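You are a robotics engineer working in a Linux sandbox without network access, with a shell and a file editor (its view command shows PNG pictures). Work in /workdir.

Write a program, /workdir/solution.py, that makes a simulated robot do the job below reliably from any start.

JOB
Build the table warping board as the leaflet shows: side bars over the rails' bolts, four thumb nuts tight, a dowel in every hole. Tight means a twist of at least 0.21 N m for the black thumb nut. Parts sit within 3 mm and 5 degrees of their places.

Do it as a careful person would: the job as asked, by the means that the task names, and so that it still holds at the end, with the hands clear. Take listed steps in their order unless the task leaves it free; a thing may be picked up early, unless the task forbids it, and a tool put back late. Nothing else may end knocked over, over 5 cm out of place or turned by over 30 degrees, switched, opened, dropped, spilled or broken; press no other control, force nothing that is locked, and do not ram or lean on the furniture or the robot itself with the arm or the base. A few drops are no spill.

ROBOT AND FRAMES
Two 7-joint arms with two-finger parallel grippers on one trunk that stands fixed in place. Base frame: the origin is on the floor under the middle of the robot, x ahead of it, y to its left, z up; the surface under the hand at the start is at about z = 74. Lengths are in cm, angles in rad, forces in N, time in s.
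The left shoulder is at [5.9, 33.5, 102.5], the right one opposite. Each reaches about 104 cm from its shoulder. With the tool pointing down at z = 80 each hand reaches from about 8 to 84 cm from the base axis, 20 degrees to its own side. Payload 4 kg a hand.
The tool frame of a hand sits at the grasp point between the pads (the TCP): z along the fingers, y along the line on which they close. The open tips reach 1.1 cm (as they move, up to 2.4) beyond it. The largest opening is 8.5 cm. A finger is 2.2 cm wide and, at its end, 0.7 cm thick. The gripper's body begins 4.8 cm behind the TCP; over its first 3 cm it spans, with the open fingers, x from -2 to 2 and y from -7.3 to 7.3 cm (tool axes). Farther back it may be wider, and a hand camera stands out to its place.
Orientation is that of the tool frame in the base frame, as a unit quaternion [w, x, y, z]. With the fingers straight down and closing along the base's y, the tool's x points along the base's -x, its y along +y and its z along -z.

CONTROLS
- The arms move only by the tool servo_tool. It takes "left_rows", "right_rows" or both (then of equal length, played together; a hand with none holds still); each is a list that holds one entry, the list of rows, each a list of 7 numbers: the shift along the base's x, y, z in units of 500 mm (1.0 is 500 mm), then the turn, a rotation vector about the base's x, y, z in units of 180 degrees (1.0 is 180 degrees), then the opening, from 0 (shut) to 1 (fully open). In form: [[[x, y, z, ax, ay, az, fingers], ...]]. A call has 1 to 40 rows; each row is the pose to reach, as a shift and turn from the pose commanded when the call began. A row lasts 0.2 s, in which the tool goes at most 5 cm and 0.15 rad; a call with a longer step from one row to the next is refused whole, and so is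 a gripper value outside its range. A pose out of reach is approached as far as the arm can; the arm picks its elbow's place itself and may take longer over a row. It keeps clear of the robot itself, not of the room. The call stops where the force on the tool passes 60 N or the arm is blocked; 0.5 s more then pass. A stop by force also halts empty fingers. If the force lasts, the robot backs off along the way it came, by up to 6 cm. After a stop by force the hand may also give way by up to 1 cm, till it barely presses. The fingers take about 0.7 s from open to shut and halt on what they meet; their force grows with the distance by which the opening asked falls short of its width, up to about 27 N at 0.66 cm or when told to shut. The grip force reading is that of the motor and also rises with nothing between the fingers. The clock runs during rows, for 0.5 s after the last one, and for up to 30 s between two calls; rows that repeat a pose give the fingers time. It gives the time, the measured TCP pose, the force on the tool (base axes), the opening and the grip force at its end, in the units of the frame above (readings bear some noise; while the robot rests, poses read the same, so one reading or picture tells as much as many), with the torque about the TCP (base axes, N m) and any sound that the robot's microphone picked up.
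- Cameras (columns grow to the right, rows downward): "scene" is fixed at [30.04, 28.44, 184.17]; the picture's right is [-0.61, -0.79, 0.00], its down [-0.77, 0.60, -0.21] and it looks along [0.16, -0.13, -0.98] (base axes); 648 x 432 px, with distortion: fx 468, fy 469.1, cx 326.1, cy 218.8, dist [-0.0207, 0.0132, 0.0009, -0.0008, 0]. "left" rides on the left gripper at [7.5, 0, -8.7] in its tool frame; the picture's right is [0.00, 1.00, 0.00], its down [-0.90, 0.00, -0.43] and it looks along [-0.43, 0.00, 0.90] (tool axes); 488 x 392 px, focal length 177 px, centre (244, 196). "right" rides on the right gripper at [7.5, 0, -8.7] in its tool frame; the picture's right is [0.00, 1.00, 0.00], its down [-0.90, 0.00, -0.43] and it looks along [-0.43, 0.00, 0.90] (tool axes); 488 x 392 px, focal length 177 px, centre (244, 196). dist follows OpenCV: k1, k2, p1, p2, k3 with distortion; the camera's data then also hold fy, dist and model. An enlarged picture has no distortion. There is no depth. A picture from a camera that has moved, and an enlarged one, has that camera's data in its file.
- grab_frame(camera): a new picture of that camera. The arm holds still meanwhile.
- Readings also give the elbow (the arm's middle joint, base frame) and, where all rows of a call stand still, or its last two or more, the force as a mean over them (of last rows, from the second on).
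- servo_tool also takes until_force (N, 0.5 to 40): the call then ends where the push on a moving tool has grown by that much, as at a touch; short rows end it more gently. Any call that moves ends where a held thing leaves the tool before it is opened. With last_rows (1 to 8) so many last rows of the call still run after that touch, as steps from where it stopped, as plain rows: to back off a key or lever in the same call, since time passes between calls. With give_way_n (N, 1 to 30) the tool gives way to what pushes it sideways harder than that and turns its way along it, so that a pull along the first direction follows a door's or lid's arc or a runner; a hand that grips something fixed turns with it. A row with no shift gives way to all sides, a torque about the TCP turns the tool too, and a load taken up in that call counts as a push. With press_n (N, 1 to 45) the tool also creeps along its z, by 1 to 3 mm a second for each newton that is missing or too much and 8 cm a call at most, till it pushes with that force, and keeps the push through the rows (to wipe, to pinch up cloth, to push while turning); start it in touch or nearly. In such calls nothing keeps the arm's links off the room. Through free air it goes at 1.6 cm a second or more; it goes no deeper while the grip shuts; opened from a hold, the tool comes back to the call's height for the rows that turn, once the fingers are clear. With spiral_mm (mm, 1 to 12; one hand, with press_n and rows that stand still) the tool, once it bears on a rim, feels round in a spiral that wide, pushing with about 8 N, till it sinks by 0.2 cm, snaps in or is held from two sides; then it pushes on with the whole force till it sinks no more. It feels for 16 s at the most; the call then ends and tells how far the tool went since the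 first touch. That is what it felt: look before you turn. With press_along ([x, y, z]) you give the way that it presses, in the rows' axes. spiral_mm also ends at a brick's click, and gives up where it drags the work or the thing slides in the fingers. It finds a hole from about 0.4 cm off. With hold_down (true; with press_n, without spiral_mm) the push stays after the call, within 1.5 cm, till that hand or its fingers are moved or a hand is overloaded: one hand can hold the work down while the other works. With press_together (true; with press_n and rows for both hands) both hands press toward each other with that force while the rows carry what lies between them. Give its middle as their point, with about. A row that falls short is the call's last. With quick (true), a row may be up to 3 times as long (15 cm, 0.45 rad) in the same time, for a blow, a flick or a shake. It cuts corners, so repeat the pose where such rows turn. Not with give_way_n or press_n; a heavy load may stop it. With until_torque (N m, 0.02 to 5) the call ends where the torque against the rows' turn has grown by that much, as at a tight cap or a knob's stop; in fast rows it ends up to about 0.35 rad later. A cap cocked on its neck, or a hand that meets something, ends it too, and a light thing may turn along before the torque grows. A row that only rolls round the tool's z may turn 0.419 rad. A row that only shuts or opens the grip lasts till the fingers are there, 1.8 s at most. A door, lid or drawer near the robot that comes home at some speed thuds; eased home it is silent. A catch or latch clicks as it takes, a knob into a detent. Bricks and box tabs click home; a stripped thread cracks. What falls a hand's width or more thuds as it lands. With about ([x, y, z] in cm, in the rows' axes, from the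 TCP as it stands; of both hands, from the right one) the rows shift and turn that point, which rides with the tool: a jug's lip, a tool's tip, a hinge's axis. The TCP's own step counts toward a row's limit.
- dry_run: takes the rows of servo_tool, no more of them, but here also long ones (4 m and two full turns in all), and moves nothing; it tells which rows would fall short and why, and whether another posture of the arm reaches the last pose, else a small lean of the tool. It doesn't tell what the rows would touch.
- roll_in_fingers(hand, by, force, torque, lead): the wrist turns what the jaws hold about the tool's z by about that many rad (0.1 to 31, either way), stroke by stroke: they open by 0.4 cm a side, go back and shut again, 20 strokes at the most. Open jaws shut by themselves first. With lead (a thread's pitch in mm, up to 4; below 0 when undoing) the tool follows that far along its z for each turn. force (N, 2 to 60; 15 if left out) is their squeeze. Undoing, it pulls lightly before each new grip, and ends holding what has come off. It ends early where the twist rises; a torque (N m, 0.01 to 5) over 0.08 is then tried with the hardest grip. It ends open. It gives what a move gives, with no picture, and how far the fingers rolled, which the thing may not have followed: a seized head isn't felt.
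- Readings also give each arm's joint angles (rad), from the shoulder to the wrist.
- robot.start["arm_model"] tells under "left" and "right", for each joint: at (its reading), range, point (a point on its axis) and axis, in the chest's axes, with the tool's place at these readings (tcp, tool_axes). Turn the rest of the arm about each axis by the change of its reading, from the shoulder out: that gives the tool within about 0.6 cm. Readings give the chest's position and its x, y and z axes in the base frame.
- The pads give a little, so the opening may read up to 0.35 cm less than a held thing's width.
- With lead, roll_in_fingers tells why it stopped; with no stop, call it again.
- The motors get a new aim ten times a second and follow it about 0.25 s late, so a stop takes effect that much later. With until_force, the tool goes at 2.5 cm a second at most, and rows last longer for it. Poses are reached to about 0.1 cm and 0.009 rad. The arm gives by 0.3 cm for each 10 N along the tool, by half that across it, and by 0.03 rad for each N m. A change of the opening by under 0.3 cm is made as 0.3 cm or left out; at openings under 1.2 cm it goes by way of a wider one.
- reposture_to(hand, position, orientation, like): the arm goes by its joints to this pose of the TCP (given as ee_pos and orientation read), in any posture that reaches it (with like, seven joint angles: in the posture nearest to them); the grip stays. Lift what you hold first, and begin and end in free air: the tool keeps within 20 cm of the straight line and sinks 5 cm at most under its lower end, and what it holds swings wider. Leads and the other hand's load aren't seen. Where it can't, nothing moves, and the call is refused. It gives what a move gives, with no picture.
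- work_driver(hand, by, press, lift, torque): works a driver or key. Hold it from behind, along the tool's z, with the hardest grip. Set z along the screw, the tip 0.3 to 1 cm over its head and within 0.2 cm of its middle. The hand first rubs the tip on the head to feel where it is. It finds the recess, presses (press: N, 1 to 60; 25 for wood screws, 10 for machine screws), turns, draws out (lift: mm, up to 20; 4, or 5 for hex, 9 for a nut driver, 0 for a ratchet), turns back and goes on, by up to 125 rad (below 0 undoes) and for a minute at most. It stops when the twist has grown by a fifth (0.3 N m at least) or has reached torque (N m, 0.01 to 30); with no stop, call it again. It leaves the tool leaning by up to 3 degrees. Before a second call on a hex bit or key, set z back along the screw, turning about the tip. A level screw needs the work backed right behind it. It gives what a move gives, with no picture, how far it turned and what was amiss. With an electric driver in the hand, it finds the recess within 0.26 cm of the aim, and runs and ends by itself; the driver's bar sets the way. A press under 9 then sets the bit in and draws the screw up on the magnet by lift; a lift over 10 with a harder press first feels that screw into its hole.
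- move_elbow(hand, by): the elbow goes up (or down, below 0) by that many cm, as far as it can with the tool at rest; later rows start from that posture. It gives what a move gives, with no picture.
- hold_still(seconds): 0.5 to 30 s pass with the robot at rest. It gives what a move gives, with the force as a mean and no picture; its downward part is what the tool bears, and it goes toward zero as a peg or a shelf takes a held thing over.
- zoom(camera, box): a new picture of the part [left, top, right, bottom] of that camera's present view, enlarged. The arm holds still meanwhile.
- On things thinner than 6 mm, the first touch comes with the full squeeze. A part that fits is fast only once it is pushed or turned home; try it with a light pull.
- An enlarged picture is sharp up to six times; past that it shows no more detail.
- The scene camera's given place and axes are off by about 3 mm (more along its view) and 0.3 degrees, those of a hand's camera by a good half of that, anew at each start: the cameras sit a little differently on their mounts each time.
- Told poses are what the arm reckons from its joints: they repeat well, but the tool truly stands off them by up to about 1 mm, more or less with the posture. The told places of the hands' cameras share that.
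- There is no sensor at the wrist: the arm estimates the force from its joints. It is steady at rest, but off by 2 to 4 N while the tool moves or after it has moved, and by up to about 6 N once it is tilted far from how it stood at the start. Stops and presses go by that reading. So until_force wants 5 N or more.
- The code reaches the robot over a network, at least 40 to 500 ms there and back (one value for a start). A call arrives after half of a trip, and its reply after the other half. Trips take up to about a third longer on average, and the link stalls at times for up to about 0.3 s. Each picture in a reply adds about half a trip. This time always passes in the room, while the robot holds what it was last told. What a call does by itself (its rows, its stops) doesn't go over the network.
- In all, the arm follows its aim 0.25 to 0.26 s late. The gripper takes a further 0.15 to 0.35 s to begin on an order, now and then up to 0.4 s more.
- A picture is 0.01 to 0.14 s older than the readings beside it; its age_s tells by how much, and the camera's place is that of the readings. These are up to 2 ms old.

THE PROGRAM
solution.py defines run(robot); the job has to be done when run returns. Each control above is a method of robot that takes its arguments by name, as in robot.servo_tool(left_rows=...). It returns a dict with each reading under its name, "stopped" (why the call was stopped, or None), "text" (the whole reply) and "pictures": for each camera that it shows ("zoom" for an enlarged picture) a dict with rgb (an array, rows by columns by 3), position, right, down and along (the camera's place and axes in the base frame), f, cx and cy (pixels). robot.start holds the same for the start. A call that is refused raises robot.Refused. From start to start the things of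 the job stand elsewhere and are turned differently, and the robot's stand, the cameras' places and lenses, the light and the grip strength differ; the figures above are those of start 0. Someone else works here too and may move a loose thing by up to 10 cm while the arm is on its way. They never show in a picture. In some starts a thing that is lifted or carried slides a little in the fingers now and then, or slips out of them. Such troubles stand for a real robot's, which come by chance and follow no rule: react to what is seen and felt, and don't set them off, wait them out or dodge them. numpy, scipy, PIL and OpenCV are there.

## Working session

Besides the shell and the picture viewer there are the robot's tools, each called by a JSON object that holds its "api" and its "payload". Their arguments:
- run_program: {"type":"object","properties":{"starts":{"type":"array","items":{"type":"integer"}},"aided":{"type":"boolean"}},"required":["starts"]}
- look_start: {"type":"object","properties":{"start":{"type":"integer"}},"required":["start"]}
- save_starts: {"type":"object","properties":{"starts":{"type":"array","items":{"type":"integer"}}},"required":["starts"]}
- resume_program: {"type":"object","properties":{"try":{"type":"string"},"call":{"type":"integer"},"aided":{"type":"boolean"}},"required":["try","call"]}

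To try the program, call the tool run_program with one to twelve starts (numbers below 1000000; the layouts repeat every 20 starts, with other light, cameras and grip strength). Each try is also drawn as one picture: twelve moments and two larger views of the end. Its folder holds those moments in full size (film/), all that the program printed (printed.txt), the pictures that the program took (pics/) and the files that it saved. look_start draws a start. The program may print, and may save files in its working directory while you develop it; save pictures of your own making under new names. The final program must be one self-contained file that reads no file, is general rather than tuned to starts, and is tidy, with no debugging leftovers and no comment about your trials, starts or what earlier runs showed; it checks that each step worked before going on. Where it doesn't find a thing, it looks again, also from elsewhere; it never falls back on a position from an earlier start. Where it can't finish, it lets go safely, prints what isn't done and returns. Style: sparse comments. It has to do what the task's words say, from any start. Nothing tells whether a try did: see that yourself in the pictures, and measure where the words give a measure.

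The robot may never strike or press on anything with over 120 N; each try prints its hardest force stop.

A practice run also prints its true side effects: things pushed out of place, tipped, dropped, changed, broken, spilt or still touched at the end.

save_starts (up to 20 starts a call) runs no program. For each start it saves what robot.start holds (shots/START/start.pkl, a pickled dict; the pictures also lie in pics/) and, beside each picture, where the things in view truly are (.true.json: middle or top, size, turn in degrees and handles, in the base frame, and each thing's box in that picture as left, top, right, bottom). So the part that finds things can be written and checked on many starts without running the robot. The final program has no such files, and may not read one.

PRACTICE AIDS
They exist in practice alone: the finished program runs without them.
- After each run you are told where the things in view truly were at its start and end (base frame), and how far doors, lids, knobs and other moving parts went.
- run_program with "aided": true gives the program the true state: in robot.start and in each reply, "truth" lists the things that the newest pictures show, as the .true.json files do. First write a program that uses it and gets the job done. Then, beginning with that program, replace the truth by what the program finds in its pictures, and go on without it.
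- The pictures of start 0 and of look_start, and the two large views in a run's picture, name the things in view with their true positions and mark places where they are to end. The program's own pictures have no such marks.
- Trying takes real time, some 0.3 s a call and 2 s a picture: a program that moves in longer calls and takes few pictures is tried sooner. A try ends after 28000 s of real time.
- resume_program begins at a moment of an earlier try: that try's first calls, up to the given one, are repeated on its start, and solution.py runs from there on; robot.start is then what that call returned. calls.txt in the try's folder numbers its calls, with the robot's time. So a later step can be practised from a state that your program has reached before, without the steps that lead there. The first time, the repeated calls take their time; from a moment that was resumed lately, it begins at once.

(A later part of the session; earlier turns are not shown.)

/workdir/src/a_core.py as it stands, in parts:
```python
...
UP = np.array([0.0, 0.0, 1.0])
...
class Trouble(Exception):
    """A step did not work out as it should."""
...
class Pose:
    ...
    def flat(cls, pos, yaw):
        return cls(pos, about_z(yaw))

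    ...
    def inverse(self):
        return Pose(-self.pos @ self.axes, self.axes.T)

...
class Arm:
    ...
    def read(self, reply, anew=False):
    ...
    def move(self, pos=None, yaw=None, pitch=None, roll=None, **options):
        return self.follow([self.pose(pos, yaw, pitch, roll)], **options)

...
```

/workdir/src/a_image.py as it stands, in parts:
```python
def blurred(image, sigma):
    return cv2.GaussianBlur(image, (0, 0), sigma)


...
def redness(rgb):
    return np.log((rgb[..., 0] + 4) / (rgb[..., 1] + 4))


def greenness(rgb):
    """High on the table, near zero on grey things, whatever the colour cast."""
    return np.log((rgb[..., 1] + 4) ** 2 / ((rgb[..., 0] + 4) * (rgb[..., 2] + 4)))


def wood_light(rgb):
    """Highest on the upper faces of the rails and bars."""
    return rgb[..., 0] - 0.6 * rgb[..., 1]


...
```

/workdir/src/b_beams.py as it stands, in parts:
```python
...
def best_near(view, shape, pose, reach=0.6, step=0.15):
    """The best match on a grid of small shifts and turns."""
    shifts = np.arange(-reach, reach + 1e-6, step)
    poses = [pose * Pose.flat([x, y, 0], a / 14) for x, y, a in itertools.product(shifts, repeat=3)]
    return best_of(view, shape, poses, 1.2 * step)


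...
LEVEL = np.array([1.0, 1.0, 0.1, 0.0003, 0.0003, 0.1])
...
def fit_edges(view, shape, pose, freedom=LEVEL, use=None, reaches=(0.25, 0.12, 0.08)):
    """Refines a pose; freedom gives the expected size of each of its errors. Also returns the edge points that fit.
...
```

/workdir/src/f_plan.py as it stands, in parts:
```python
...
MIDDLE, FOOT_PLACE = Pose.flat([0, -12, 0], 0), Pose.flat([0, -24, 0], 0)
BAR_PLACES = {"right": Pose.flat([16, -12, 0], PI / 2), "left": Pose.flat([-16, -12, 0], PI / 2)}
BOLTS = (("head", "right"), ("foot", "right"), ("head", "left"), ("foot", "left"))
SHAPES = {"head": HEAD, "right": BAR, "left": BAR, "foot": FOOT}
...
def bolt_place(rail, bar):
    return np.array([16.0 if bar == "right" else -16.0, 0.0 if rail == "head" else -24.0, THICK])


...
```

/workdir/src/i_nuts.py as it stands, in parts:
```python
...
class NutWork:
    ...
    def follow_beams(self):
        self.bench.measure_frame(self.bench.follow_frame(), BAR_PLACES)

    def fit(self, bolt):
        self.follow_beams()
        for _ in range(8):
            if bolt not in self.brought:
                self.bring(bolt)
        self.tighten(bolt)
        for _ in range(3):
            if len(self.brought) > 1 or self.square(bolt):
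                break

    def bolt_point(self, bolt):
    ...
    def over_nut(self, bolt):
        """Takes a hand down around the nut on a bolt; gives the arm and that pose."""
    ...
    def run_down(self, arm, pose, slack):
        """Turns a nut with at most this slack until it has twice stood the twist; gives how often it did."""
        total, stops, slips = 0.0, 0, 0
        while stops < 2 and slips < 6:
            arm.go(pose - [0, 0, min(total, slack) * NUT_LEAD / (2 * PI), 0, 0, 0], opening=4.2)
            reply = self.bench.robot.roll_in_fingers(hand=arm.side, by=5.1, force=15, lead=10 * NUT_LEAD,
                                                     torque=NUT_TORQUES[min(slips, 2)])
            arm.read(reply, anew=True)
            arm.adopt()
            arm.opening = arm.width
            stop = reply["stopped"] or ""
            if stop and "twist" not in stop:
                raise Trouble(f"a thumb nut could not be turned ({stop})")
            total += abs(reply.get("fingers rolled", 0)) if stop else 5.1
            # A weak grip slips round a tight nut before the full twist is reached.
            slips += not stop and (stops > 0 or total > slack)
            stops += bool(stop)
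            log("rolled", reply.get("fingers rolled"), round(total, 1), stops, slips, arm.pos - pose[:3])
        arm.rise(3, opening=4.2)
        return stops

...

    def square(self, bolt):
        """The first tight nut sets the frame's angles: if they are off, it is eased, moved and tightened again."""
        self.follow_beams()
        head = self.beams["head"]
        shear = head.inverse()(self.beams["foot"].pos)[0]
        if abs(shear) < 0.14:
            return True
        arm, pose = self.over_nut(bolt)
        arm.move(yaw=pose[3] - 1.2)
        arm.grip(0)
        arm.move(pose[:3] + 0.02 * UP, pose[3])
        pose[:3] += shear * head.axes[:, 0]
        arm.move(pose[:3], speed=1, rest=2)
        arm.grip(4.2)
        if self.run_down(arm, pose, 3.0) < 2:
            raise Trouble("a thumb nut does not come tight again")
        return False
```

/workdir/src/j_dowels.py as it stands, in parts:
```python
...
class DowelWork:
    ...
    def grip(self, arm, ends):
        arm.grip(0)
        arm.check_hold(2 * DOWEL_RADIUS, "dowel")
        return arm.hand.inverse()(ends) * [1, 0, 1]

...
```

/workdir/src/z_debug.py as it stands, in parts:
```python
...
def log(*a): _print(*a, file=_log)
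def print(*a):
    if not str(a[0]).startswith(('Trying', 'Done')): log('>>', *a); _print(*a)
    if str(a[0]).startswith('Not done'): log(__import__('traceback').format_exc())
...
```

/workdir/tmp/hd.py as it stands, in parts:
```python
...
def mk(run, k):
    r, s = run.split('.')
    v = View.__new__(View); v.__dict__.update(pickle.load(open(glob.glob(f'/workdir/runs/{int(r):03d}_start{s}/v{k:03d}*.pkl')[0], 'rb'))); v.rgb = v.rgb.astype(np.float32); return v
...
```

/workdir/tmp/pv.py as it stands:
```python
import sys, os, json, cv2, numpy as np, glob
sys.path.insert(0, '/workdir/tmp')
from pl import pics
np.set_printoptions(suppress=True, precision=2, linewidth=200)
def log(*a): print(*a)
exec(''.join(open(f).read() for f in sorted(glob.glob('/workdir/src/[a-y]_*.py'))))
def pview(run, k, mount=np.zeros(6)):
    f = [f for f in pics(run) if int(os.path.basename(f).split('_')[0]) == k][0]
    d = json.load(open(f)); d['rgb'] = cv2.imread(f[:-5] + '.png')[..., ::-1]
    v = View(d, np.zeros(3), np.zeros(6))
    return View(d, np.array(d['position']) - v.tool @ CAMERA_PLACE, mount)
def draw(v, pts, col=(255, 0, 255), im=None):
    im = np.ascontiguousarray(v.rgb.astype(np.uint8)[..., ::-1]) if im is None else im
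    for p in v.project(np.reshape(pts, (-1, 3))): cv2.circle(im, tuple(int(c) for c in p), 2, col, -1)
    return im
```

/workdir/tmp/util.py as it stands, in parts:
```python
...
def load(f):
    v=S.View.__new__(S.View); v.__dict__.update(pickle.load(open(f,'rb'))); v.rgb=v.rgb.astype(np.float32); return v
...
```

```bash
cd /workdir && grep -h "could not be turned" runs/0[234]*/log.txt runs/040*/printed.txt | cut -c1-160 | sort | uniq -c; for r in 041_start302 041_start227 041_start231 041_start305 039_start103 039_start107 039_start114 039_start119; do echo == $r; W=150 ./lv $r | grep -E "frame True|TROUBLE" | sed -E "s/\('left.*//" | tail -n +3 | awk '{printf "%s ", $0; print ""}' | sed -E 's/.*frame True .*\] +(-?[0-9.]+) \(.foot., \[([^]]*)\], ([^)]*)\).*/\1:\2/' | tr '\n' '|' | cut -c1-420; echo; done
```

```text
      1 TROUBLE a thumb nut could not be turned (it turns too hard, or the strokes slip, at about 0.29 N m)
== 041_start302
-89.99:-0.08, -24.03|-90.22:0.02, -23.99|-90.21:0.03, -23.98|-90.42:0.18, -24.04|-90.59:0.21, -23.98|-90.78:0.14, -23.95|-91.0:0.22, -24.0|-91.38:0.25, -23.93|88/343: TROUBLE a thumb nut could not be turned (it turns too hard, or the strokes slip, at about 0.29 N m) |-91.25:0.25, -23.93|-91.06:0.25, -23.93|141/615: TROUBLE the dowel does not go into its hole |177/756: TROUBLE the left hand fell short (out of reach) |

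== 041_start227
-89.86:0.15, -24.04|-89.87:-0.12, -24.07|-89.85:-0.08, -24.03|-89.8:-0.08, -24.02|48/167: TROUBLE the load is not in the fingers |-89.59:-0.17, -24.04|-89.65:-0.04, -24.05|-89.36:-0.06, -24.04|-89.75:-0.23, -24.0|-89.97:-0.07, -24.0|-90.04:-0.08, -24.0|-89.59:-0.19, -24.0|98/366: TROUBLE the load is not in the fingers |-89.81:-0.19, -24.0|-89.77:-0.17, -24.0|

== 041_start231
-90.02:0.0, -24.0|-89.99:0.03, -23.99|-90.0:0.03, -24.0|-90.26:-0.01, -23.98|-90.65:0.08, -24.01|-90.52:0.09, -24.02|

== 041_start305
-91.43:-0.14, -24.03|-91.37:-0.15, -24.02|-91.38:-0.14, -24.02|-91.8:-0.04, -23.99|-91.79:-0.05, -23.98|-92.07:-0.07, -24.0|-92.06:-0.05, -24.0|

== 039_start103
-89.88:-0.03, -23.99|-89.85:0.0, -23.95|-89.85:0.08, -24.01|-89.81:0.05, -23.99|-89.22:-0.27, -24.04|-89.26:-0.09, -23.98|-89.22:-0.11, -23.98|65/228: TROUBLE the load is not in the fingers |-89.24:-0.1, -23.97|-89.36:-0.19, -24.03|-89.59:0.01, -24.01|-89.57:0.01, -24.02|-89.57:-0.0, -23.98|104/389: TROUBLE the load is not in the fingers |-89.6:0.01, -24.0|113/412: TROUBLE the load is not in the fingers |-89.57:0.01,

== 039_start107
-90.0:0.04, -23.89|-90.0:-0.0, -23.99|39/130: TROUBLE the load is not in the fingers |-89.81:-0.03, -23.98|-90.0:0.05, -23.99|-89.76:0.06, -24.01|-90.25:0.05, -23.94|-90.22:0.06, -23.95|-90.52:0.2, -23.97|-90.41:0.19, -23.98|122/513: TROUBLE the load is not in the fingers |189/777: TROUBLE the load is not in the fingers |

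== 039_start114
-86.51:-0.12, -23.98|-86.47:-0.12, -23.99|-86.46:0.01, -23.95|-86.49:0.02, -23.96|-86.61:0.11, -23.87|74/251: TROUBLE the load is not in the fingers |-86.69:0.14, -23.87|-86.62:0.14, -23.88|113/420: TROUBLE the load is not in the fingers |141/517: TROUBLE the load is not in the fingers |202/798: TROUBLE the dowel has moved |213/822: TROUBLE the load is not in the fingers |237/907: TROUBLE the load is not in the finge

== 039_start119
-90.15:-0.05, -24.06|-90.21:-0.01, -24.11|-90.29:-0.02, -24.02|-90.31:-0.0, -24.02|-90.86:0.09, -24.08|-90.87:0.1, -24.08|72/246: TROUBLE the load is not in the fingers |-90.88:0.09, -24.09|-90.92:0.03, -24.01|-90.87:0.02, -24.02|103/374: TROUBLE the load is not in the fingers |-90.9:0.05, -24.02|131/499: TROUBLE the load is not in the fingers |153/576: TROUBLE a load could not be brought along its way |187/715: TROU
```

```bash
cd /workdir && grep -n "^BOLTS\|^BAR_PLACES\|^FOOT_PLACE\|^MIDDLE\|def bolt_place" -A1 src/*.py | head -20; cat > tmp/sh.py <<'EOF'
import sys, re, glob, numpy as np
for f in sorted(sum([glob.glob(f'/workdir/runs/{int(a):03d}_start*/log.txt') for a in sys.argv[1:]], [])):
    out = []
    for l in open(f):
        if l.startswith('frame True') and l.count("('") == 3:
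            n = [float(x) for x in re.findall(r'-?\d+\.?\d*(?:e-?\d+)?', l)]
            foot, L, R = n[4:7], n[7:10], n[10:13]
            far = lambda b: b[0] - 16 * np.sign(b[0]) + 12 * np.radians(b[2])
            near = lambda b: b[0] - 16 * np.sign(b[0]) - 12 * np.radians(b[2])
            out.append(f'{foot[0]:.2f}({far(L):.2f},{far(R):.2f})')
        elif l.startswith('rolled') and re.search(r' 2 \d \[', l): out.append('T')
    print(f.split('/')[3], ' '.join(out))
EOF
python3 tmp/sh.py 31 32 39 41
```

```text
src/f_plan.py:4:MIDDLE, FOOT_PLACE = Pose.flat([0, -12, 0], 0), Pose.flat([0, -24, 0], 0)
src/f_plan.py:5:BAR_PLACES = {"right": Pose.flat([16, -12, 0], PI / 2), "left": Pose.flat([-16, -12, 0], PI / 2)}
src/f_plan.py:6:BOLTS = (("head", "right"), ("foot", "right"), ("head", "left"), ("foot", "left"))
src/f_plan.py-7-SHAPES = {"head": HEAD, "right": BAR, "left": BAR, "foot": FOOT}
--
src/f_plan.py:23:def bolt_place(rail, bar):
src/f_plan.py-24-    return np.array([16.0 if bar == "right" else -16.0, 0.0 if rail == "head" else -24.0, THICK])
031_start14 0.03(0.09,0.08) 0.03(0.07,0.09) T 0.11(0.18,0.09) 0.11(0.18,0.10) T 0.18(0.17,0.19) T 0.19(0.18,0.26) 0.18(0.16,0.27) 0.18(0.16,0.27) 0.17(0.17,0.26) 0.19(0.17,0.27) 0.18(0.16,0.27) 0.18(0.16,0.27) 0.19(0.17,0.28) T 0.19(0.18,0.27) 0.18(0.17,0.27) -0.21(-0.23,-0.12) 0.16(0.16,0.26) 0.15(0.16,0.26) -0.18(-0.16,-0.03)
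031_start16 -0.03(-0.01,-0.05) -0.03(-0.00,-0.05) T 0.13(0.20,0.09) 0.13(0.19,0.08) T 0.24(0.18,0.27) T 0.25(0.17,0.30) T 0.27(0.19,0.32) 0.26(0.18,0.30) -0.47(-0.51,-0.39) -0.37(-0.43,-0.30) -0.37(-0.43,-0.29) -0.48(-0.52,-0.39) -0.38(-0.44,-0.31) -0.35(-0.41,-0.28) -0.43(-0.48,-0.35) -0.55(-0.59,-0.46) -0.37(-0.42,-0.30) -0.41(-0.44,-0.30) -0.38(-0.43,-0.29) -0.46(-0.53,-0.39) -0.41(-0.47,-0.33) -0.38(-0.43,-0.30) -0.34(-0.40,-0.26) -0.46(-0.51,-0.38) -0.34(-0.41,-0.28) -0.47(-0.52,-0.39) -0.53(-0.58,-0.44)
031_start17 -0.29(-0.25,-0.17) 0.01(0.07,0.12) 0.01(0.07,0.12) T 0.04(0.15,0.16) 0.05(0.16,0.16) T 0.13(0.14,0.17) T 0.13(0.13,0.20) 0.11(0.14,0.23) 0.11(0.12,0.22) 0.12(0.13,0.22) 0.12(0.13,0.22) 0.13(0.14,0.23) 0.12(0.14,0.22) 0.14(0.15,0.22) T 0.14(0.13,0.23) 0.13(0.13,0.22) 0.10(0.12,0.22) -0.31(0.11,0.20) 0.10(0.05,0.26)
031_start8 -0.02(-0.02,0.05) -0.03(-0.02,0.05) T 0.06(0.03,0.20) 0.09(0.03,0.18) 0.03(0.01,0.16) -0.04(0.02,0.07) 0.01(0.02,0.08) 0.00(0.01,0.09) 0.00(0.03,0.07) 0.02(0.03,0.08) -0.06(0.02,0.08) T -0.08(0.02,0.06) T -0.06(0.03,0.05) -0.08(0.01,0.04) -0.08(0.02,0.06) -0.06(0.00,0.06) -0.06(0.02,0.05) -0.07(0.02,0.05) -0.07(0.01,0.05) -0.07(0.02,0.06) T -0.06(0.02,0.04) -0.08(-0.01,0.03) -0.07(0.01,0.05) -0.10(-0.02,0.01) 0.23(0.27,0.32) 0.27(0.38,0.42) 0.38(0.45,0.48)
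032_start0 -0.03(0.02,-0.12) -0.05(-0.01,-0.13) T 0.15(0.24,0.05) T 0.12(0.20,0.04) 0.11(0.22,0.04) T 0.22(0.22,0.19) T 0.21(0.21,0.27) T
032_start17 0.19(0.19,0.19) 0.11(0.18,0.15) 0.12(0.20,0.17) T 0.09(0.16,0.12) 0.08(0.15,0.11) 0.08(0.15,0.12) T 0.11(0.17,0.08) T 0.11(0.18,0.02) T
032_start4 -0.29(-0.30,-0.35) -0.16(-0.20,-0.23) 0.04(-0.01,-0.04) 0.03(-0.01,-0.04) T -0.05(0.03,-0.12) -0.04(0.05,-0.11) T 0.02(0.04,0.03) T 0.03(0.04,0.00) T
032_start7 0.08(0.02,0.08) 0.07(0.01,0.13) T 0.25(0.33,0.24) T -0.14(-0.06,-0.14) -0.14(-0.05,-0.13) T -0.03(-0.05,-0.06) T -0.04(-0.06,-0.03) T
039_start103 -0.27(-0.16,-0.31) -0.09(-0.13,-0.15) -0.11(-0.14,-0.14) -0.10(-0.14,-0.15) T -0.19(-0.08,-0.22) T 0.01(0.08,0.05) 0.01(0.07,0.05) T -0.00(0.06,0.09) 0.01(0.08,0.08) 0.01(0.08,0.09) T 0.02(0.08,0.09) T
039_start107 0.05(0.13,0.07) 0.06(0.13,0.05) T 0.05(0.13,-0.00) 0.06(0.13,-0.00) T 0.20(0.12,0.24) T 0.19(0.12,0.25) T
039_start114 -0.12(-0.06,-0.12) -0.12(-0.06,-0.13) T 0.01(0.09,-0.06) 0.02(0.11,-0.04) T 0.11(0.08,0.05) 0.14(0.10,0.08) T 0.14(0.11,0.09) T
039_start119 -0.02(-0.02,-0.02) -0.00(-0.02,-0.02) T 0.09(0.04,0.09) 0.10(0.04,0.08) 0.09(0.04,0.09) T 0.03(0.03,-0.01) T 0.02(0.04,0.01) 0.05(0.06,0.01) T
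041_start227 -0.17(-0.18,-0.12) -0.04(-0.09,-0.11) -0.06(-0.10,-0.14) T -0.23(-0.14,-0.16) T -0.07(-0.13,-0.03) -0.08(-0.14,-0.01) T -0.19(-0.14,-0.14) -0.19(-0.14,-0.15) T -0.17(-0.13,-0.12) T
041_start231 0.03(-0.00,-0.01) 0.03(0.00,-0.02) T -0.01(0.08,-0.07) T 0.08(0.06,0.06) T 0.09(0.08,0.11) T
041_start302 0.02(-0.03,0.05) 0.03(-0.02,0.07) T 0.18(0.25,0.13) T 0.21(0.22,0.14) T 0.14(0.20,0.04) T 0.22(0.18,0.12) T 0.25(0.18,0.18) 0.25(0.18,0.18) T 0.25(0.18,0.17) T
041_start305 -0.15(-0.14,-0.19) -0.14(-0.14,-0.18) T -0.04(0.01,-0.12) -0.05(-0.00,-0.10) T -0.07(0.00,-0.14) T -0.05(0.02,-0.01) T
```

```bash
cd /workdir && for r in 041_start302 041_start227 032_start7; do echo == $r; W=110 ./lv $r | grep -E "rolled|frame True|on bolt|follow" | awk '/rolled/ && / 0 0 \[/ {next} {print}' | sed -n 4,24p; done
```

```text
== 041_start302
49/156: follow 1 [42.46 20.07 73.9 ] -90.2 0.942
49/156: frame True [54.46, 20.04, 73.97] -90.21 ('foot', [0.03, -23.98], 0.09) ('right', [15.97, -11.99], 0.07
57/183: on bolt [0.13 0.02 2.29]
57/183: rolled 2.88 38.6 1 0 [-0.01 -0.   -0.51]
57/183: rolled 0.384 39.0 2 0 [ 0.02 -0.1  -0.62]
59/208: on bolt [0.16 0.07 1.72]
60/211: follow 1 [42.54 20.06 74.04] -90.29 0.933
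60/211: frame True [54.54, 20.03, 73.98] -90.42 ('foot', [0.18, -24.04], 0.1) ('right', [16.09, -11.96], 0.76)
62/215: on bolt [0.03 0.01 1.51]
62/215: rolled 0.663 0.7 1 0 [-0.09 -0.07  0.04]
62/215: rolled 0.035 0.7 2 0 [-0.    0.11 -0.04]
63/229: follow 1 [42.49 20.08 74.  ] -90.45 0.930
63/229: frame True [54.47, 20.02, 73.99] -90.59 ('foot', [0.21, -23.98], 0.19) ('right', [16.08, -11.96], 0.69
65/233: on bolt [ 0.1  -0.07  1.51]
65/233: rolled 0.663 0.7 1 0 [ 0.02  0.02 -0.  ]
65/233: rolled 0.035 0.7 2 0 [0.01 0.06 0.02]
66/247: follow 1 [42.5  19.99 73.94] -90.72 0.926
66/247: frame True [54.46, 19.86, 73.93] -90.78 ('foot', [0.14, -23.95], 0.22) ('right', [16.07, -11.97], 0.64
68/251: on bolt [ 0.06 -0.06  1.48]
68/251: rolled 0.663 0.7 1 0 [-0.04 -0.03  0.07]
68/251: rolled 0.035 0.7 2 0 [0.01 0.04 0.06]
== 041_start227
39/127: frame True [51.98, 10.49, 73.97] -89.87 ('foot', [-0.12, -24.07], 0.09)
42/142: frame True [52.01, 10.48, 73.94] -89.85 ('foot', [-0.08, -24.03], -0.12)
46/163: frame True [51.95, 10.57, 73.89] -89.8 ('foot', [-0.08, -24.02], 0.05) ('right', [15.97, -11.97], -0.3
54/194: frame True [51.93, 10.42, 73.95] -89.59 ('foot', [-0.17, -24.04], -0.15) ('right', [15.93, -12.01], -0
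56/203: frame True [52.0, 10.43, 73.97] -89.65 ('foot', [-0.04, -24.05], 0.03) ('right', [15.96, -12.02], -0.2
68/229: follow 1 [39.79 10.32 73.89] -89.41 0.942
68/229: frame True [51.81, 10.4, 73.89] -89.36 ('foot', [-0.06, -24.04], -0.05) ('right', [15.93, -12.01], -0.
76/257: on bolt [ 0.11 -0.1   2.1 ]
76/257: rolled 1.99 37.7 1 0 [-0.1  -0.11 -0.56]
76/257: rolled 0.785 38.5 2 0 [-0.05 -0.08 -0.53]
78/282: on bolt [ 0.06 -0.14  1.51]
79/284: follow 1 [39.95 10.34 73.91] -89.95 0.940
79/284: frame True [51.94, 10.3, 73.95] -89.75 ('foot', [-0.23, -24.0], -0.25) ('right', [15.88, -12.02], -0.1
81/288: on bolt [ 0.09 -0.06  1.48]
81/288: rolled 0.716 0.7 1 0 [-0.03 -0.14  0.03]
81/288: rolled 0.803 1.5 2 0 [0.07 0.1  0.  ]
82/302: follow 1 [39.91 10.62 73.85] -89.94 0.935
82/302: frame True [51.93, 10.58, 73.94] -89.97 ('foot', [-0.07, -24.0], 0.19) ('right', [15.89, -12.02], -0.1
83/304: follow 1 [40.01 10.57 73.87] -90.05 0.933
83/304: frame True [52.03, 10.53, 73.95] -90.04 ('foot', [-0.08, -24.0], 0.13) ('right', [15.9, -12.04], -0.2)
91/332: on bolt [-0.01 -0.03  2.05]
== 032_start7
47/141: follow 1 [40.09 10.4  74.  ] -90.02 0.942
47/141: frame True [52.09, 10.43, 74.05] -90.06 ('foot', [0.07, -23.99], 0.05) ('right', [16.01, -12.0], -0.01
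55/167: on bolt [-0.13  0.13  2.14]
55/167: rolled 2.81 38.5 1 0 [-0.04  0.05 -0.51]
55/167: rolled 0.314 38.8 2 0 [-0.08  0.07 -0.61]
57/192: on bolt [-0.17  0.21  1.49]
58/194: follow 1 [39.91 10.53 73.97] -90.18 0.854
58/194: frame True [51.89, 10.62, 74.02] -90.16 ('foot', [0.25, -23.95], -0.17) ('right', [16.11, -12.06], 1.0
60/198: on bolt [ 0.1  -0.04  1.52]
60/198: rolled 0.96 1.0 1 0 [0.07 0.06 0.05]
60/198: rolled 0.297 1.3 2 0 [ 0.01 -0.01  0.01]
61/212: follow 1 [39.88 10.51 74.  ] -90.43 0.935
61/212: frame True [51.86, 10.39, 74.05] -90.27 ('foot', [-0.14, -23.93], -0.08) ('right', [15.92, -12.03], 0.
62/214: follow 1 [39.87 10.49 73.99] -90.42 0.935
62/214: frame True [51.85, 10.36, 74.03] -90.29 ('foot', [-0.14, -23.95], -0.09) ('right', [15.92, -12.02], 0.
70/243: on bolt [0.03 0.06 2.05]
70/243: rolled 2.513 38.2 1 0 [-0.03  0.04 -0.48]
70/243: rolled 0.017 38.2 2 0 [ 0.    0.04 -0.59]
72/268: on bolt [-0.04  0.07  1.51]
73/270: follow 1 [39.93 10.53 74.02] -90.67 0.916
73/270: frame True [51.94, 10.36, 74.03] -90.61 ('foot', [-0.03, -24.04], -0.27) ('right', [15.93, -12.03], 0.
```

```bash
cd /workdir && python3 - <<'EOF'
p='src/i_nuts.py'; s=open(p).read()
s=s.replace('''        for _ in range(3):
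            if len(self.brought) > 1 or self.square(bolt):
                break
''','''        if bolt == BOLTS[0]:
            self.square(bolt)
''')
s=s.replace('''            if stop and "twist" not in stop:
                raise Trouble(f"a thumb nut could not be turned ({stop})")
''','''            if stop and "twist" not in stop and "strokes slip" not in stop:
                raise Trouble(f"a thumb nut could not be turned ({stop})")
''')
s=s.replace('''            slips += not stop and (stops > 0 or total > slack)
            stops += bool(stop)
''','''            if "twist" in stop:
                stops += 1
            elif stop or stops or total > slack:
                slips += 1
''')
a=s.index('    def square(self, bolt):')
s=s[:a]+'''    def square(self, bolt):
        """The first tight nut sets the frame's angles: if they are off, it is eased, moved and tightened again."""
        for tolerance in np.linspace(0.12, 0.22, 6):
            self.follow_beams()
            head, bar = self.beams["head"], self.beams[bolt[1]]
            far_end = min((head.inverse() * bar)([[-12, 0, 0], [12, 0, 0]]), key=lambda end: end[1])
            shear = (far_end - bolt_place("foot", bolt[1]))[0]
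            log("shear", round(shear, 2))
            if abs(shear) < tolerance:
                return
            arm, pose = self.over_nut(bolt)
            arm.move(yaw=pose[3] - 1.4)
            arm.grip(0)
            arm.move(pose[:3] + 0.02 * UP, pose[3])
            # Tightening turns the head rail a little with the nut.
            pose[:3] += (shear + 0.07) * head.axes[:, 0]
            arm.move(pose[:3], speed=1, rest=2)
            arm.grip(4.2)
            if self.run_down(arm, pose, 3.0) < 2:
                raise Trouble("a thumb nut does not come tight again")
        raise Trouble("the frame does not come square")
'''
open(p,'w').write(s)
EOF
cat src/z_debug.py | sed -n 1,60p; cat build.sh; cat ev
```

```text
# ---- debug only
import pickle as _pk, time as _tm
np.set_printoptions(suppress=True, precision=2, linewidth=200)
_n = [0]
_log = open('log.txt', 'w', buffering=1)
_print = print
def log(*a): _print(*a, file=_log)
def print(*a):
    if not str(a[0]).startswith(('Trying', 'Done')): log('>>', *a); _print(*a)
    if str(a[0]).startswith('Not done'): log(__import__('traceback').format_exc())
_calls = [0]; _truth = [None]
def dump(view, name=''):
    d = dict(view.__dict__, truth=_truth[0]); d['rgb'] = d['rgb'].astype(np.uint8)
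    _pk.dump(d, open(f'v{_n[0]:03d}{name}.pkl', 'wb')); _n[0] += 1
_read = Arm.read
def _rd(self, reply, anew=False):
    _read(self, reply, anew)
    extra = [l for l in reply['text'].split('\n') if not l.startswith(('left_', 'right_', 'chest', 'clock', 'left joints', 'right joints'))]
    log(f"  [{reply['clock']:.0f}] {self.side[0]}", self.pos, np.degrees(self.angles).round(1), 'F', np.array(reply[self.side+'_ft_force']), 'M', reply[self.side+'_moment'], 'w', self.width, 'j', self.joints.round(1), *extra)
Arm.read = _rd
_look = Arm.look
def _lk(self, *a, **k):
    v = _look(self, *a, **k); log('  view', _n[0], 'call', _calls[0]); dump(v); return v
Arm.look = _lk
def save_state(bench, **more):
    d = dict(beams={k: (p.pos, p.axes) for k, p in bench.beams.items()}, rack=bench.rack, rack_body=bench.rack_body, backdrop=bench.backdrop, standing=bench.standing, nuts=bench.nuts, mounts=[a.mount for a in bench.arms], cal=[a.calibrated for a in bench.arms], **more)
    _pk.dump(d, open(f'state{_calls[0]:04d}.pkl', 'wb')); log('STATE', _calls[0])
def load_state(bench, d):
    bench.beams.update({k: Pose(*p) for k, p in d['beams'].items()})
    bench.rack, bench.standing = (np.array(d[k], float).reshape(-1, 3) for k in ('rack', 'standing'))
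    bench.nuts = np.array([(list(n) + [2.0])[:4] for n in d['nuts']], float).reshape(-1, 4)
    bench.rack_body = np.array(d.get('rack_body', []), float).reshape(-1, 3)
    bench.backdrop = np.array(d.get('backdrop', []), float).reshape(-1, 4)
    for a, m, c in zip(bench.arms, d['mounts'], d['cal']): a.mount, a.calibrated = np.array(m), c
class _Count:
    def __init__(self, robot): self._r = robot
    def __getattr__(self, k):
        v = getattr(self._r, k)
        if k in ('start', 'Refused'): return v
        def f(**a):
            _calls[0] += 1
            if _calls[0] > 1700: raise SystemExit('call cap')
            r = v(**a); _truth[0] = r.get('truth')
            return r
        return f
_init = Bench.__init__
def _bi(self, robot): _init(self, _Count(robot))
Bench.__init__ = _bi
def _wrap(cls, name, **extra):
    f = getattr(cls, name)
    def g(self, *a):
        save_state(self.bench, step=name, args=a, **{k: getattr(self, k) for k in extra})
        return f(self, *a)
    setattr(cls, name, g)
_wrap(NutWork, 'fit_all'); _wrap(NutWork, 'fit', brought=1); _wrap(DowelWork, 'fill', filled=1, hole=1)
#!/bin/bash
# ./build.sh            final program (log lines stripped);  ./build.sh debug [extra.py]
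cd /workdir
if [ -n "$1" ]; then
  cat src/[a-y]_*.py src/z_debug.py $2 > solution.py
else
  cat src/[a-y]_*.py | grep -v '^ *log(' > solution.py
fi
python3 -c "import ast;ast.parse(open('solution.py').read())"
#!/bin/bash
# event summary
W=${W:-120} ./lg $1 | grep -E 'FORCED|TROUBLE|^to stand|^to lie|^drag|^set down|>>|unwound|spiral|frame False|follow 0|Error|^plan.*\] [-0-9]' | cut -c1-${C:-62} | sed 's/TROUBLE /!/; s/FORCED DROP/DROP/; s/^unwound.*/unwound/; s/^plan.*/relay/; s/^\(to [a-z]*\) .*/\1/; s/^frame False.*/frameF/' | uniq -c | sed 's/^ *1 //; s/^ *//' | tr '\n' ';'; echo
```

```bash
cd /workdir && for f in runs/03[2-9]*/log.txt runs/041*/log.txt; do t=$(grep -c "^frame True" $f); n=$(grep -c "^frame False" $f); [ $n -gt 0 ] && echo "$f $t $n $(grep -n -E '^frame False|^plan' $f | cut -c1-12 | head -6 | tr '\n' ' ')"; done; sed -n 1,231p src/b_beams.py | grep -n "def borne_out" -A8
```

```text
runs/033_start3/log.txt 1 1 149:frame Fa 
runs/041_start231/log.txt 8 1 237:plan rig 314:frame Fa 323:plan lef 406:plan lef 488:plan lef 
189:def borne_out(shape, inliers):
190-    holes = np.mean([inliers[shape.groups == k].mean() > 0.5 for k in range(len(shape.holes))])
191-    return inliers[(shape.groups == -1) & shape.uppermost].mean() > 0.55 and holes > 0.6
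192-
193-
194-def best_leaning(view, shape, pose):
195-    """The best match among poses that may also be raised and tilted."""
196-    rng = np.random.default_rng(0)
197-    for share, gap in ((1.0, 0.7), (0.6, 0.5), (0.3, 0.3), (0.12, 0.2)):
```

```bash
cd /workdir && sed -n 308,322p runs/041_start231/log.txt | cut -c1-200; cat src/b_beams.py
```

```text
follow 1 [43.52 19.89 74.08] -90.42 0.9
frame True [55.51, 19.83, 74.02] -90.26 ('foot', [-0.01, -23.98], -0.18) ('right', [16.05, -12.08], 0.13) ('left', [-16.07, -11.93], -0.01)
STATE 227
  [572] l [ 39.96  19.98 103.46] [179.9  -0.   -0.1] F [-0.1  0.6 -1.8] M [-0.1, 0.04, -0.11] w 8.53 j [ 0.4  0.2  0.1  1.7 -0.   1.3 -0.3]
  view 68 call 229
follow 1 [43.5  19.92 74.08] -90.39 0.8404761904761905
frame False [55.5, 19.84, 74.08] -90.39 ('foot', [-0.01, -23.98], -0.18) ('right', [16.05, -12.08], 0.13) ('left', [-16.07, -11.93], -0.01)
  [578] l [ 32.04  59.92 108.  ] [179.9  -0.   -0.1] F [ 0.   0.9 -0.4] M [-0.14, 0.06, 0.09] w 8.53 j [-0.3  0.2  0.6  1.6 -0.1  1.4  0.9]
  [580] r [ 23.16 -24.08  91.22] [208.8  -0.1   0.3] F [-0.8 -0.9  0.4] M [0.01, -0.01, -0.02] w 8.53 j [ 0.3 -0.1 -0.2  2.4 -0.   0.8  0. ]
  view 69 call 232
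nut 1 [ 28.1  -21.49  76.26] 1.0
  [582] r [ 16.16 -19.74  91.28] [208.6   0.2   0.4] F [0.6 0.5 0.6] M [0.05, 0.2, -0.07] w 8.53 j [ 0.4 -0.1 -0.4  2.5 -0.1  0.8 -0.3]
  view 70 call 234
nut 2 [ 28.06 -21.48  75.64] 0.0 0.96
  view 71 call 235


TABLE, BOARD = 74.0, 0.6
THICK, LAP, BOLT_TOP, HOLE_RADIUS = 2.4, 1.2, 3.4, 0.62


class Shape:
    """Edges of a wooden part as points with outward normals; the origin is the middle of its underside."""

    def __init__(self, name, length, holes):
        self.name, self.length = name, length
        self.holes = np.array([[x, y, THICK] for x, y in holes])
        self.points, self.normals, self.drops = np.zeros((0, 3)), np.zeros((0, 3)), np.zeros(0)
        self.groups = np.zeros(0, int)
        for k, hole in enumerate(self.holes):
            self.add_circle(hole, HOLE_RADIUS, k)

    @property
    def corners(self):
        return np.array([[x * self.length / 2, y, THICK] for x in (-1, 1) for y in (-2, 2)])

    @property
    def uppermost(self):
        """The edge points that stay in view once the frame is put together."""
        return (self.points[:, 2] == THICK) & (self.groups != -3)

    @property
    def telling(self):
        """The laps of a rail or the bolt holes of a bar."""
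        return ~self.uppermost & (self.groups != -2)

    def spine(self, pitch=1.0):
        return np.array([[x, 0, THICK] for x in np.arange(2 - self.length / 2, self.length / 2 - 1.9, pitch)])

    def add(self, points, normals, drop, group):
        self.points = np.vstack([self.points, points])
        self.normals = np.vstack([self.normals, np.broadcast_to(normals, points.shape)])
        self.drops = np.r_[self.drops, np.full(len(points), drop)]
        self.groups = np.r_[self.groups, np.full(len(points), group)]

    def add_circle(self, centre, radius, group):
        around = circle(int(40 * radius))
        self.add(centre + radius * around, -around, 0.0, group)

    def add_line(self, start, end, normal, pitch=0.6, group=-1):
        count = int(np.linalg.norm(np.subtract(end, start)) / pitch) + 1
        self.add(np.linspace(start, end, count), normal, start[2], group)


def rail_shape(name, holes):
    shape = Shape(name, 36.0, [(x, 0) for x in holes])
    for side in (-1, 1):
        shape.add_line([-13.5, 2 * side, THICK], [13.5, 2 * side, THICK], [0, side, 0])
        shape.add_line([18 * side, -1.6, LAP], [18 * side, 1.6, LAP], [side, 0, 0], 0.25, -2)
        for end in (-1, 1):
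            shape.add_line([15 * end, 2 * side, LAP], [17.7 * end, 2 * side, LAP], [0, side, 0], 0.4)
    return shape


def bar_shape():
    shape = Shape("side bar", 28.0, [(x, 0) for x in (-6.6, -2.2, 2.2, 6.6)])
    for side in (-1, 1):
        shape.add_line([-13.6, 2 * side, THICK], [13.6, 2 * side, THICK], [0, side, 0])
        shape.add_line([14 * side, -1.6, THICK], [14 * side, 1.6, THICK], [side, 0, 0], 0.25, -2)
        shape.add_circle(np.array([12 * side, 0, THICK]), 0.37, -3)
    return shape


HEAD, FOOT, BAR = rail_shape("head rail", (-10, -5, 0)), rail_shape("foot rail", (8,)), bar_shape()


def find_holes(view, z):
    """Dark round spots in wood."""
    step = 0.15
    grid = view.patch(z, step)
    rgb = np.nan_to_num(view.sample(grid))
    light = wood_light(rgb)
    around = ring_mean(light, 0.9 / step, 1.4 / step)
    response = 1 - (ring_mean(light, 0, 0.45 / step) + 2) / (around + 2)
    wood = ring_mean(redness(blurred(rgb, 1.0)) > 0.22, 0.9 / step, 1.4 / step)
    return grid[peaks(response * (wood > 0.9), 0.2, 13)][:40]


def edge_contrast(view, shape, poses, gap):
    """For each pose and edge point, how clearly wood ends there (up to 1); NaN out of view."""
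    light = wood_light(view.rgb)
    light = np.dstack([light, redness(blurred(view.rgb, 1.0))])
    sides = [view.sample(np.stack([pose(shape.points + s * gap * shape.normals) for pose in poses]), light)
             for s in (-1, 1)]
    step = (sides[0][..., 0] - sides[1][..., 0]) / (np.abs(sides[0][..., 0]) + 5)
    return np.clip(step / 0.3, -0.3, 1) * (sides[0][..., 1] > 0.2)


def match(view, shape, poses, gap):
    """Agreement of the outline, the ends and the holes with the picture, for each pose."""
    contrast = np.nan_to_num(edge_contrast(view, shape, poses, gap), nan=0.3)
    parts = [shape.groups == -1, shape.groups == -2, shape.groups >= 0]
    return sum(weight * contrast[:, part].mean(1) for weight, part in zip((0.45, 0.15, 0.4), parts))


def shows(view, shape, pose):
    """Whether the part of a beam that should be in the picture is there."""
    contrast = edge_contrast(view, shape, [pose], 0.25)[0][view.in_front(pose(shape.points))]
    log("shows", np.nanmean(contrast).round(2))
    return np.nanmean(contrast) > 0.5


def best_of(view, shape, poses, gap):
    scores = np.concatenate([match(view, shape, poses[k:k + 4000], gap) for k in range(0, len(poses), 4000)])
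    return poses[int(np.argmax(scores))]


def best_near(view, shape, pose, reach=0.6, step=0.15):
    """The best match on a grid of small shifts and turns."""
    shifts = np.arange(-reach, reach + 1e-6, step)
    poses = [pose * Pose.flat([x, y, 0], a / 14) for x, y, a in itertools.product(shifts, repeat=3)]
    return best_of(view, shape, poses, 1.2 * step)


def edge_pixels(view, shape, pose, reach, use=None):
    """Finds the edges within reach of where the pose puts them: indices and pixels."""
    eye = pose.inverse()(view.origin) - shape.points
    face = shape.drops * np.sum(eye * shape.normals, 1) / eye[:, 2]
    offsets = np.linspace(-1, 1, 41) * (reach + 0.06)
    lines = pose(shape.points[:, None] + offsets[:, None] * shape.normals[:, None])
    rgb = view.sample(lines)
    light = wood_light(rgb)
    pixel = np.linalg.norm(eye, axis=1).mean() / view.f
    found, good = steepest(-light, offsets, pixel)
    good &= redness(rgb[:, :5].mean(1)) > 0.2
    good &= (light[:, :8].mean(1) - light[:, -8:].mean(1) > 0.1 * light[:, :8].mean(1))
    good &= (face < -0.02) | (face > reach + 0.1) | (shape.drops == 0)
    if use is not None:
        good &= use
    index = np.flatnonzero(good)
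    return index, view.project(pose(shape.points[index] + found[index, None] * shape.normals[index]))


def edge_errors(view, shape, pose, index, pixels):
    eye, rays = pose.inverse()(view.origin), view.rays(pixels) @ pose.axes
    points = shape.points[index]
    hits = eye + rays * ((points[:, 2] - eye[2]) / rays[:, 2])[:, None]
    return np.sum((hits - points) * shape.normals[index], 1)


LEVEL = np.array([1.0, 1.0, 0.1, 0.0003, 0.0003, 0.1])
ON_TABLE = LEVEL * [1, 1, 0.01, 1, 1, 1]


def fit_edges(view, shape, pose, freedom=LEVEL, use=None, reaches=(0.25, 0.12, 0.08)):
    """Refines a pose; freedom gives the expected size of each of its errors. Also returns the edge points that fit.

    Blur makes wood look a little wider or narrower, so that is fitted as well."""
    pixel = np.linalg.norm(view.origin - pose.pos) / view.f
    start, change, noise, freedom = pose, np.zeros(7), max(0.4 * pixel, 0.015), np.r_[freedom, 0.5 * pixel]
    for reach in reaches:
        index, pixels = edge_pixels(view, shape, pose, max(reach, 1.5 * pixel), use)

        def errors(values):
            return (edge_errors(view, shape, start.nudged(values[:6]), index, pixels) - values[6]) / noise

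        change = least_squares(lambda v: np.r_[soften(errors(v) / max(reach / 0.1, 1)), v / freedom], change,
                               x_scale=[1, 1, 1, 0.1, 0.1, 0.1, 1], max_nfev=25).x
        pose = start.nudged(change[:6])
    return pose, np.isin(np.arange(len(shape.points)), index[np.abs(errors(change)) < 2.5])


def find_beams(view, shape, base_z):
    """Poses of the parts of this shape in a picture with their scores, best first."""
    anchors = shape.holes[:max(1, len(shape.holes) // 2 + 1)] * [1, 1, 0]
    guesses = [Pose.flat(at_height(hole, base_z), yaw) * Pose.flat(-anchor, 0)
               for hole in find_holes(view, base_z + THICK) for anchor in anchors
               for yaw in np.arange(0, 2 * PI, 0.035)]
    if not guesses:
        return []
    scores = np.concatenate([match(view, shape, guesses[k:k + 4000], 0.35) for k in range(0, len(guesses), 4000)])
    found = []
    for k in np.argsort(-scores)[:300]:
        if scores[k] > 0.4 and len(found) < 5 and all(np.linalg.norm(guesses[k].pos - p.pos) > 2 for p in found):
            found.append(guesses[k])
    results = []
    for pose in found:
        pose = best_near(view, shape, pose, 0.3)
        pose, _ = fit_edges(view, shape, pose, LEVEL * [1, 1, 5, 1, 1, 1], reaches=(0.3, 0.2))
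        results.append((match(view, shape, [pose], 0.25)[0], pose))
    return sorted(results, key=lambda result: -result[0])


def borne_out(shape, inliers):
    holes = np.mean([inliers[shape.groups == k].mean() > 0.5 for k in range(len(shape.holes))])
    return inliers[(shape.groups == -1) & shape.uppermost].mean() > 0.55 and holes > 0.6


def best_leaning(view, shape, pose):
    """The best match among poses that may also be raised and tilted."""
    rng = np.random.default_rng(0)
    for share, gap in ((1.0, 0.7), (0.6, 0.5), (0.3, 0.3), (0.12, 0.2)):
        changes = share * rng.normal(size=(3000, 6)) * [2.5, 1.2, 1.5, 0.1, 0.07, 0.07]
        pose = best_of(view, shape, [pose] + [pose.nudged(change) for change in changes], gap)
    return pose


def fit_beam(view, shape, guess, covered):
    """The exact pose of a beam near a guess, or None if the picture doesn't bear it out."""
    guess = best_near(view, shape, Pose.flat(at_height(guess.pos, TABLE) if covered else guess.pos, guess.yaw))
    if covered:
        pose, inliers = fit_edges(view, shape, guess, ON_TABLE, shape.uppermost)
        return pose if borne_out(shape, inliers) else None
    fits = [fit_edges(view, shape, guess, np.array([1, 1, 0.5, 0.001, 0.05, 0.1]))]
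    if fits[0][1][shape.uppermost].mean() < 0.85:
        fits.append(fit_edges(view, shape, best_leaning(view, shape, guess), np.array([1, 1, 0.5, 0.05, 0.05, 0.1])))
    pose, inliers = max(fits, key=lambda fit: fit[1].mean() - 0.2 * fit[0].tilt)
    return pose if borne_out(shape, inliers) and inliers[shape.telling].mean() > 0.15 else None


def fit_held_beam(view, shape, pose):
    """The pose of a beam in the fingers, where it may have slid or swung."""
    pivot = Pose.flat([0, 0, THICK - 0.8], 0)
    for steps in ([0], np.arange(-5, 6)):
        trials = [(pose * pivot).nudged([0.2 * x, 0, -0.15 * z, 0, 0.025 * swing, 0]) * pivot.inverse()
                  for x, z, swing in itertools.product(steps, repeat=3)]
        found, inliers = fit_edges(view, shape, best_of(view, shape, trials, 0.15),
                                   np.array([0.3, 0.1, 0.3, 0.004, 0.04, 0.01]), reaches=(0.2, 0.1, 0.06))
        local = (found(shape.points) - view.tcp) @ view.tool
        shown = (local[:, 0] > 1.3) & (local[:, 0] < 9.8)
        log("held", inliers[shown].mean(), (pose.inverse() * found).pos, found.tilt)
        if inliers[shown].mean() > 0.8:
            return found
    if inliers[shown].mean() < 0.5:
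        raise Trouble(f"the {shape.name} cannot be made out in the fingers")
    return found
```

```bash
cd /workdir/tmp && cat > ff.py <<'EOF'
from hd import *
ims=[]
for k in (67, 68):
    v = mk('41.231', k)
    head = Pose.flat([55.51, 19.83, 74], np.radians(-90.26))
    beams = dict(head=head, foot=head * FOOT_PLACE, **{n: head * p for n, p in BAR_PLACES.items()})
    for name, pose in beams.items():
        shape = SHAPES[name]
        pose = best_near(v, shape, pose)
        p, inl = fit_edges(v, shape, pose, LEVEL, shape.uppermost)
        print(k, name, p.pos, inl[(shape.groups == -1) & shape.uppermost].mean().round(2), [inl[shape.groups == j].mean().round(2) for j in range(len(shape.holes))])
    ims.append(cv2.resize(v.rgb.astype(np.uint8)[..., ::-1], None, fx=1.6, fy=1.6))
cv2.imwrite('m.png', np.hstack(ims))
EOF
python3 ff.py
```

```text
67 head [55.5  19.82 74.09] 0.79 [np.float64(1.0), np.float64(1.0), np.float64(1.0)]
67 foot [31.54 19.95 74.02] 1.0 [np.float64(1.0)]
67 right [43.37  3.84 74.04] 0.9 [np.float64(1.0), np.float64(1.0), np.float64(1.0), np.float64(1.0)]
67 left [43.65 35.96 74.  ] 0.98 [np.float64(1.0), np.float64(1.0), np.float64(1.0), np.float64(1.0)]
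68 head [55.5  19.87 73.97] 0.53 [np.float64(0.79), np.float64(0.38), np.float64(0.12)]
68 foot [31.51 19.97 74.  ] 1.0 [np.float64(1.0)]
68 right [43.35  3.86 73.99] 0.9 [np.float64(1.0), np.float64(1.0), np.float64(1.0), np.float64(1.0)]
68 left [43.62 35.98 74.  ] 0.97 [np.float64(1.0), np.float64(1.0), np.float64(1.0), np.float64(1.0)]
```

View /workdir/tmp/m.png

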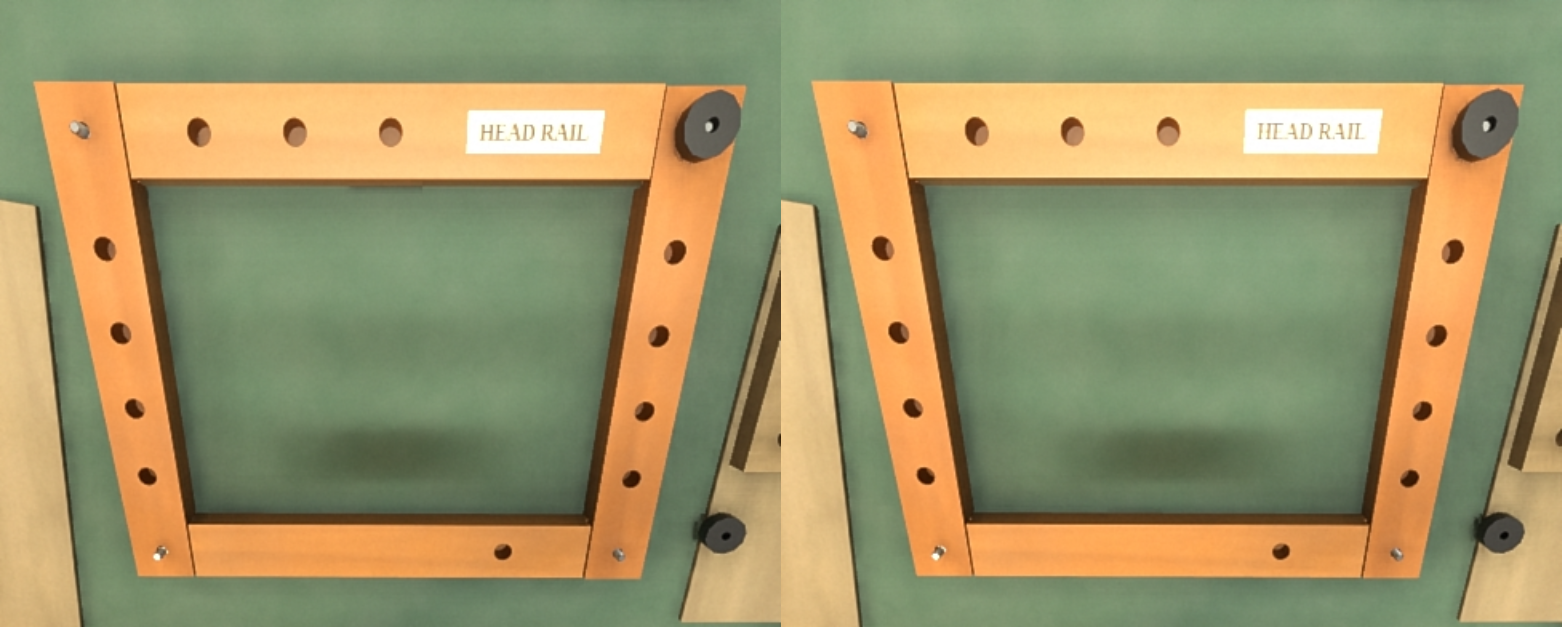

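```bash
cd /workdir/tmp && cat > ff2.py <<'EOF'
from hd import *
for k in (67, 68):
    v = mk('41.231', k); im = blurred(v.rgb, 1.5)
    for name, (x, y) in dict(head=(150, 95), head2=(275, 62), foot=(200, 345), left=(62, 130), label=(330, 74), hole=(247, 86), table=(240, 200), board=(10, 250), tray=(470, 360)).items():
        c = im[y, x]; print(k, name, c.round(), 'red', redness(c).round(2), 'green', greenness(c).round(2), 'wood', wood_light(c).round(), 'G/B', np.log((c[1] + 4) / (c[2] + 4)).round(2))
# how common is clipping?
import collections
res = collections.defaultdict(list)
for f in sorted(glob.glob('/workdir/runs/03[129]_*/v0[0-9][05].pkl') + glob.glob('/workdir/runs/041_*/v0[0-9][05].pkl')):
    d = pickle.load(open(f, 'rb')); im = cv2.GaussianBlur(d['rgb'].astype(np.float32), (0, 0), 1.5)
    wood = (im[..., 0] > 60) & (np.log((im[..., 1] + 4) / (im[..., 2] + 4)) > 0.35) & (redness(im) > 0.1)
    if wood.sum() > 3000: res[f.split('/')[3]].append(((im[..., 0][wood] > 248).mean(), np.percentile(im[..., 1][wood], 98)))
for k, r in res.items(): r = np.array(r); print(k, r.mean(0).round(2), r.max(0).round(2))
EOF
python3 ff2.py
```

```text
67 head [255. 196. 125.] red 0.26 green 0.18 wood 137.0 G/B 0.44
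67 head2 [255. 198. 124.] red 0.25 green 0.2 wood 136.0 G/B 0.45
67 foot [241. 158.  82.] red 0.42 green 0.22 wood 147.0 G/B 0.63
67 left [254. 167.  93.] red 0.41 green 0.16 wood 154.0 G/B 0.57
67 label [254. 254. 253.] red 0.0 green 0.01 wood 102.0 G/B 0.01
67 hole [185. 135.  94.] red 0.31 green 0.04 wood 104.0 G/B 0.35
67 table [117. 138. 105.] red -0.17 green 0.43 wood 34.0 G/B 0.26
67 board [226. 192. 135.] red 0.16 green 0.19 wood 110.0 G/B 0.34
67 tray [209. 181. 128.] red 0.14 green 0.19 wood 101.0 G/B 0.34
68 head [254. 206. 132.] red 0.21 green 0.22 wood 131.0 G/B 0.43
68 head2 [255. 207. 129.] red 0.21 green 0.25 wood 131.0 G/B 0.46
68 foot [252. 165.  86.] red 0.41 green 0.22 wood 153.0 G/B 0.64
68 left [254. 175.  98.] red 0.37 green 0.2 wood 149.0 G/B 0.57
68 label [254. 254. 252.] red 0.0 green 0.01 wood 102.0 G/B 0.01
68 hole [206. 155. 104.] red 0.28 green 0.11 wood 113.0 G/B 0.39
68 table [122. 146. 111.] red -0.17 green 0.44 wood 35.0 G/B 0.27
68 board [235. 201. 141.] red 0.16 green 0.19 wood 115.0 G/B 0.34
68 tray [219. 188. 134.] red 0.15 green 0.19 wood 106.0 G/B 0.33
031_start14 [  0.   104.89] [  0.07 212.96]
031_start16 [  0.01 148.67] [  0.08 199.35]
031_start17 [  0.   130.32] [  0.09 218.9 ]
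031_start8 [  0.01 145.71] [  0.16 224.51]
032_start0 [  0.   110.52] [  0.   192.08]
032_start17 [  0.01 135.25] [  0.09 218.95]
032_start4 [  0.   100.39] [  0.   198.21]
032_start7 [  0.01 130.81] [  0.12 208.88]
039_start103 [  0.   132.86] [  0.05 180.66]
039_start107 [  0.   128.65] [  0.   201.38]
039_start114 [  0.03 147.63] [  0.43 194.92]
039_start119 [  0.   120.06] [  0.04 200.77]
041_start227 [  0.   119.63] [  0.   148.73]
041_start231 [  0.14 178.83] [  0.43 208.34]
041_start302 [  0.  115.9] [  0.07 217.46]
041_start305 [  0.  132.8] [  0.   208.01]
```

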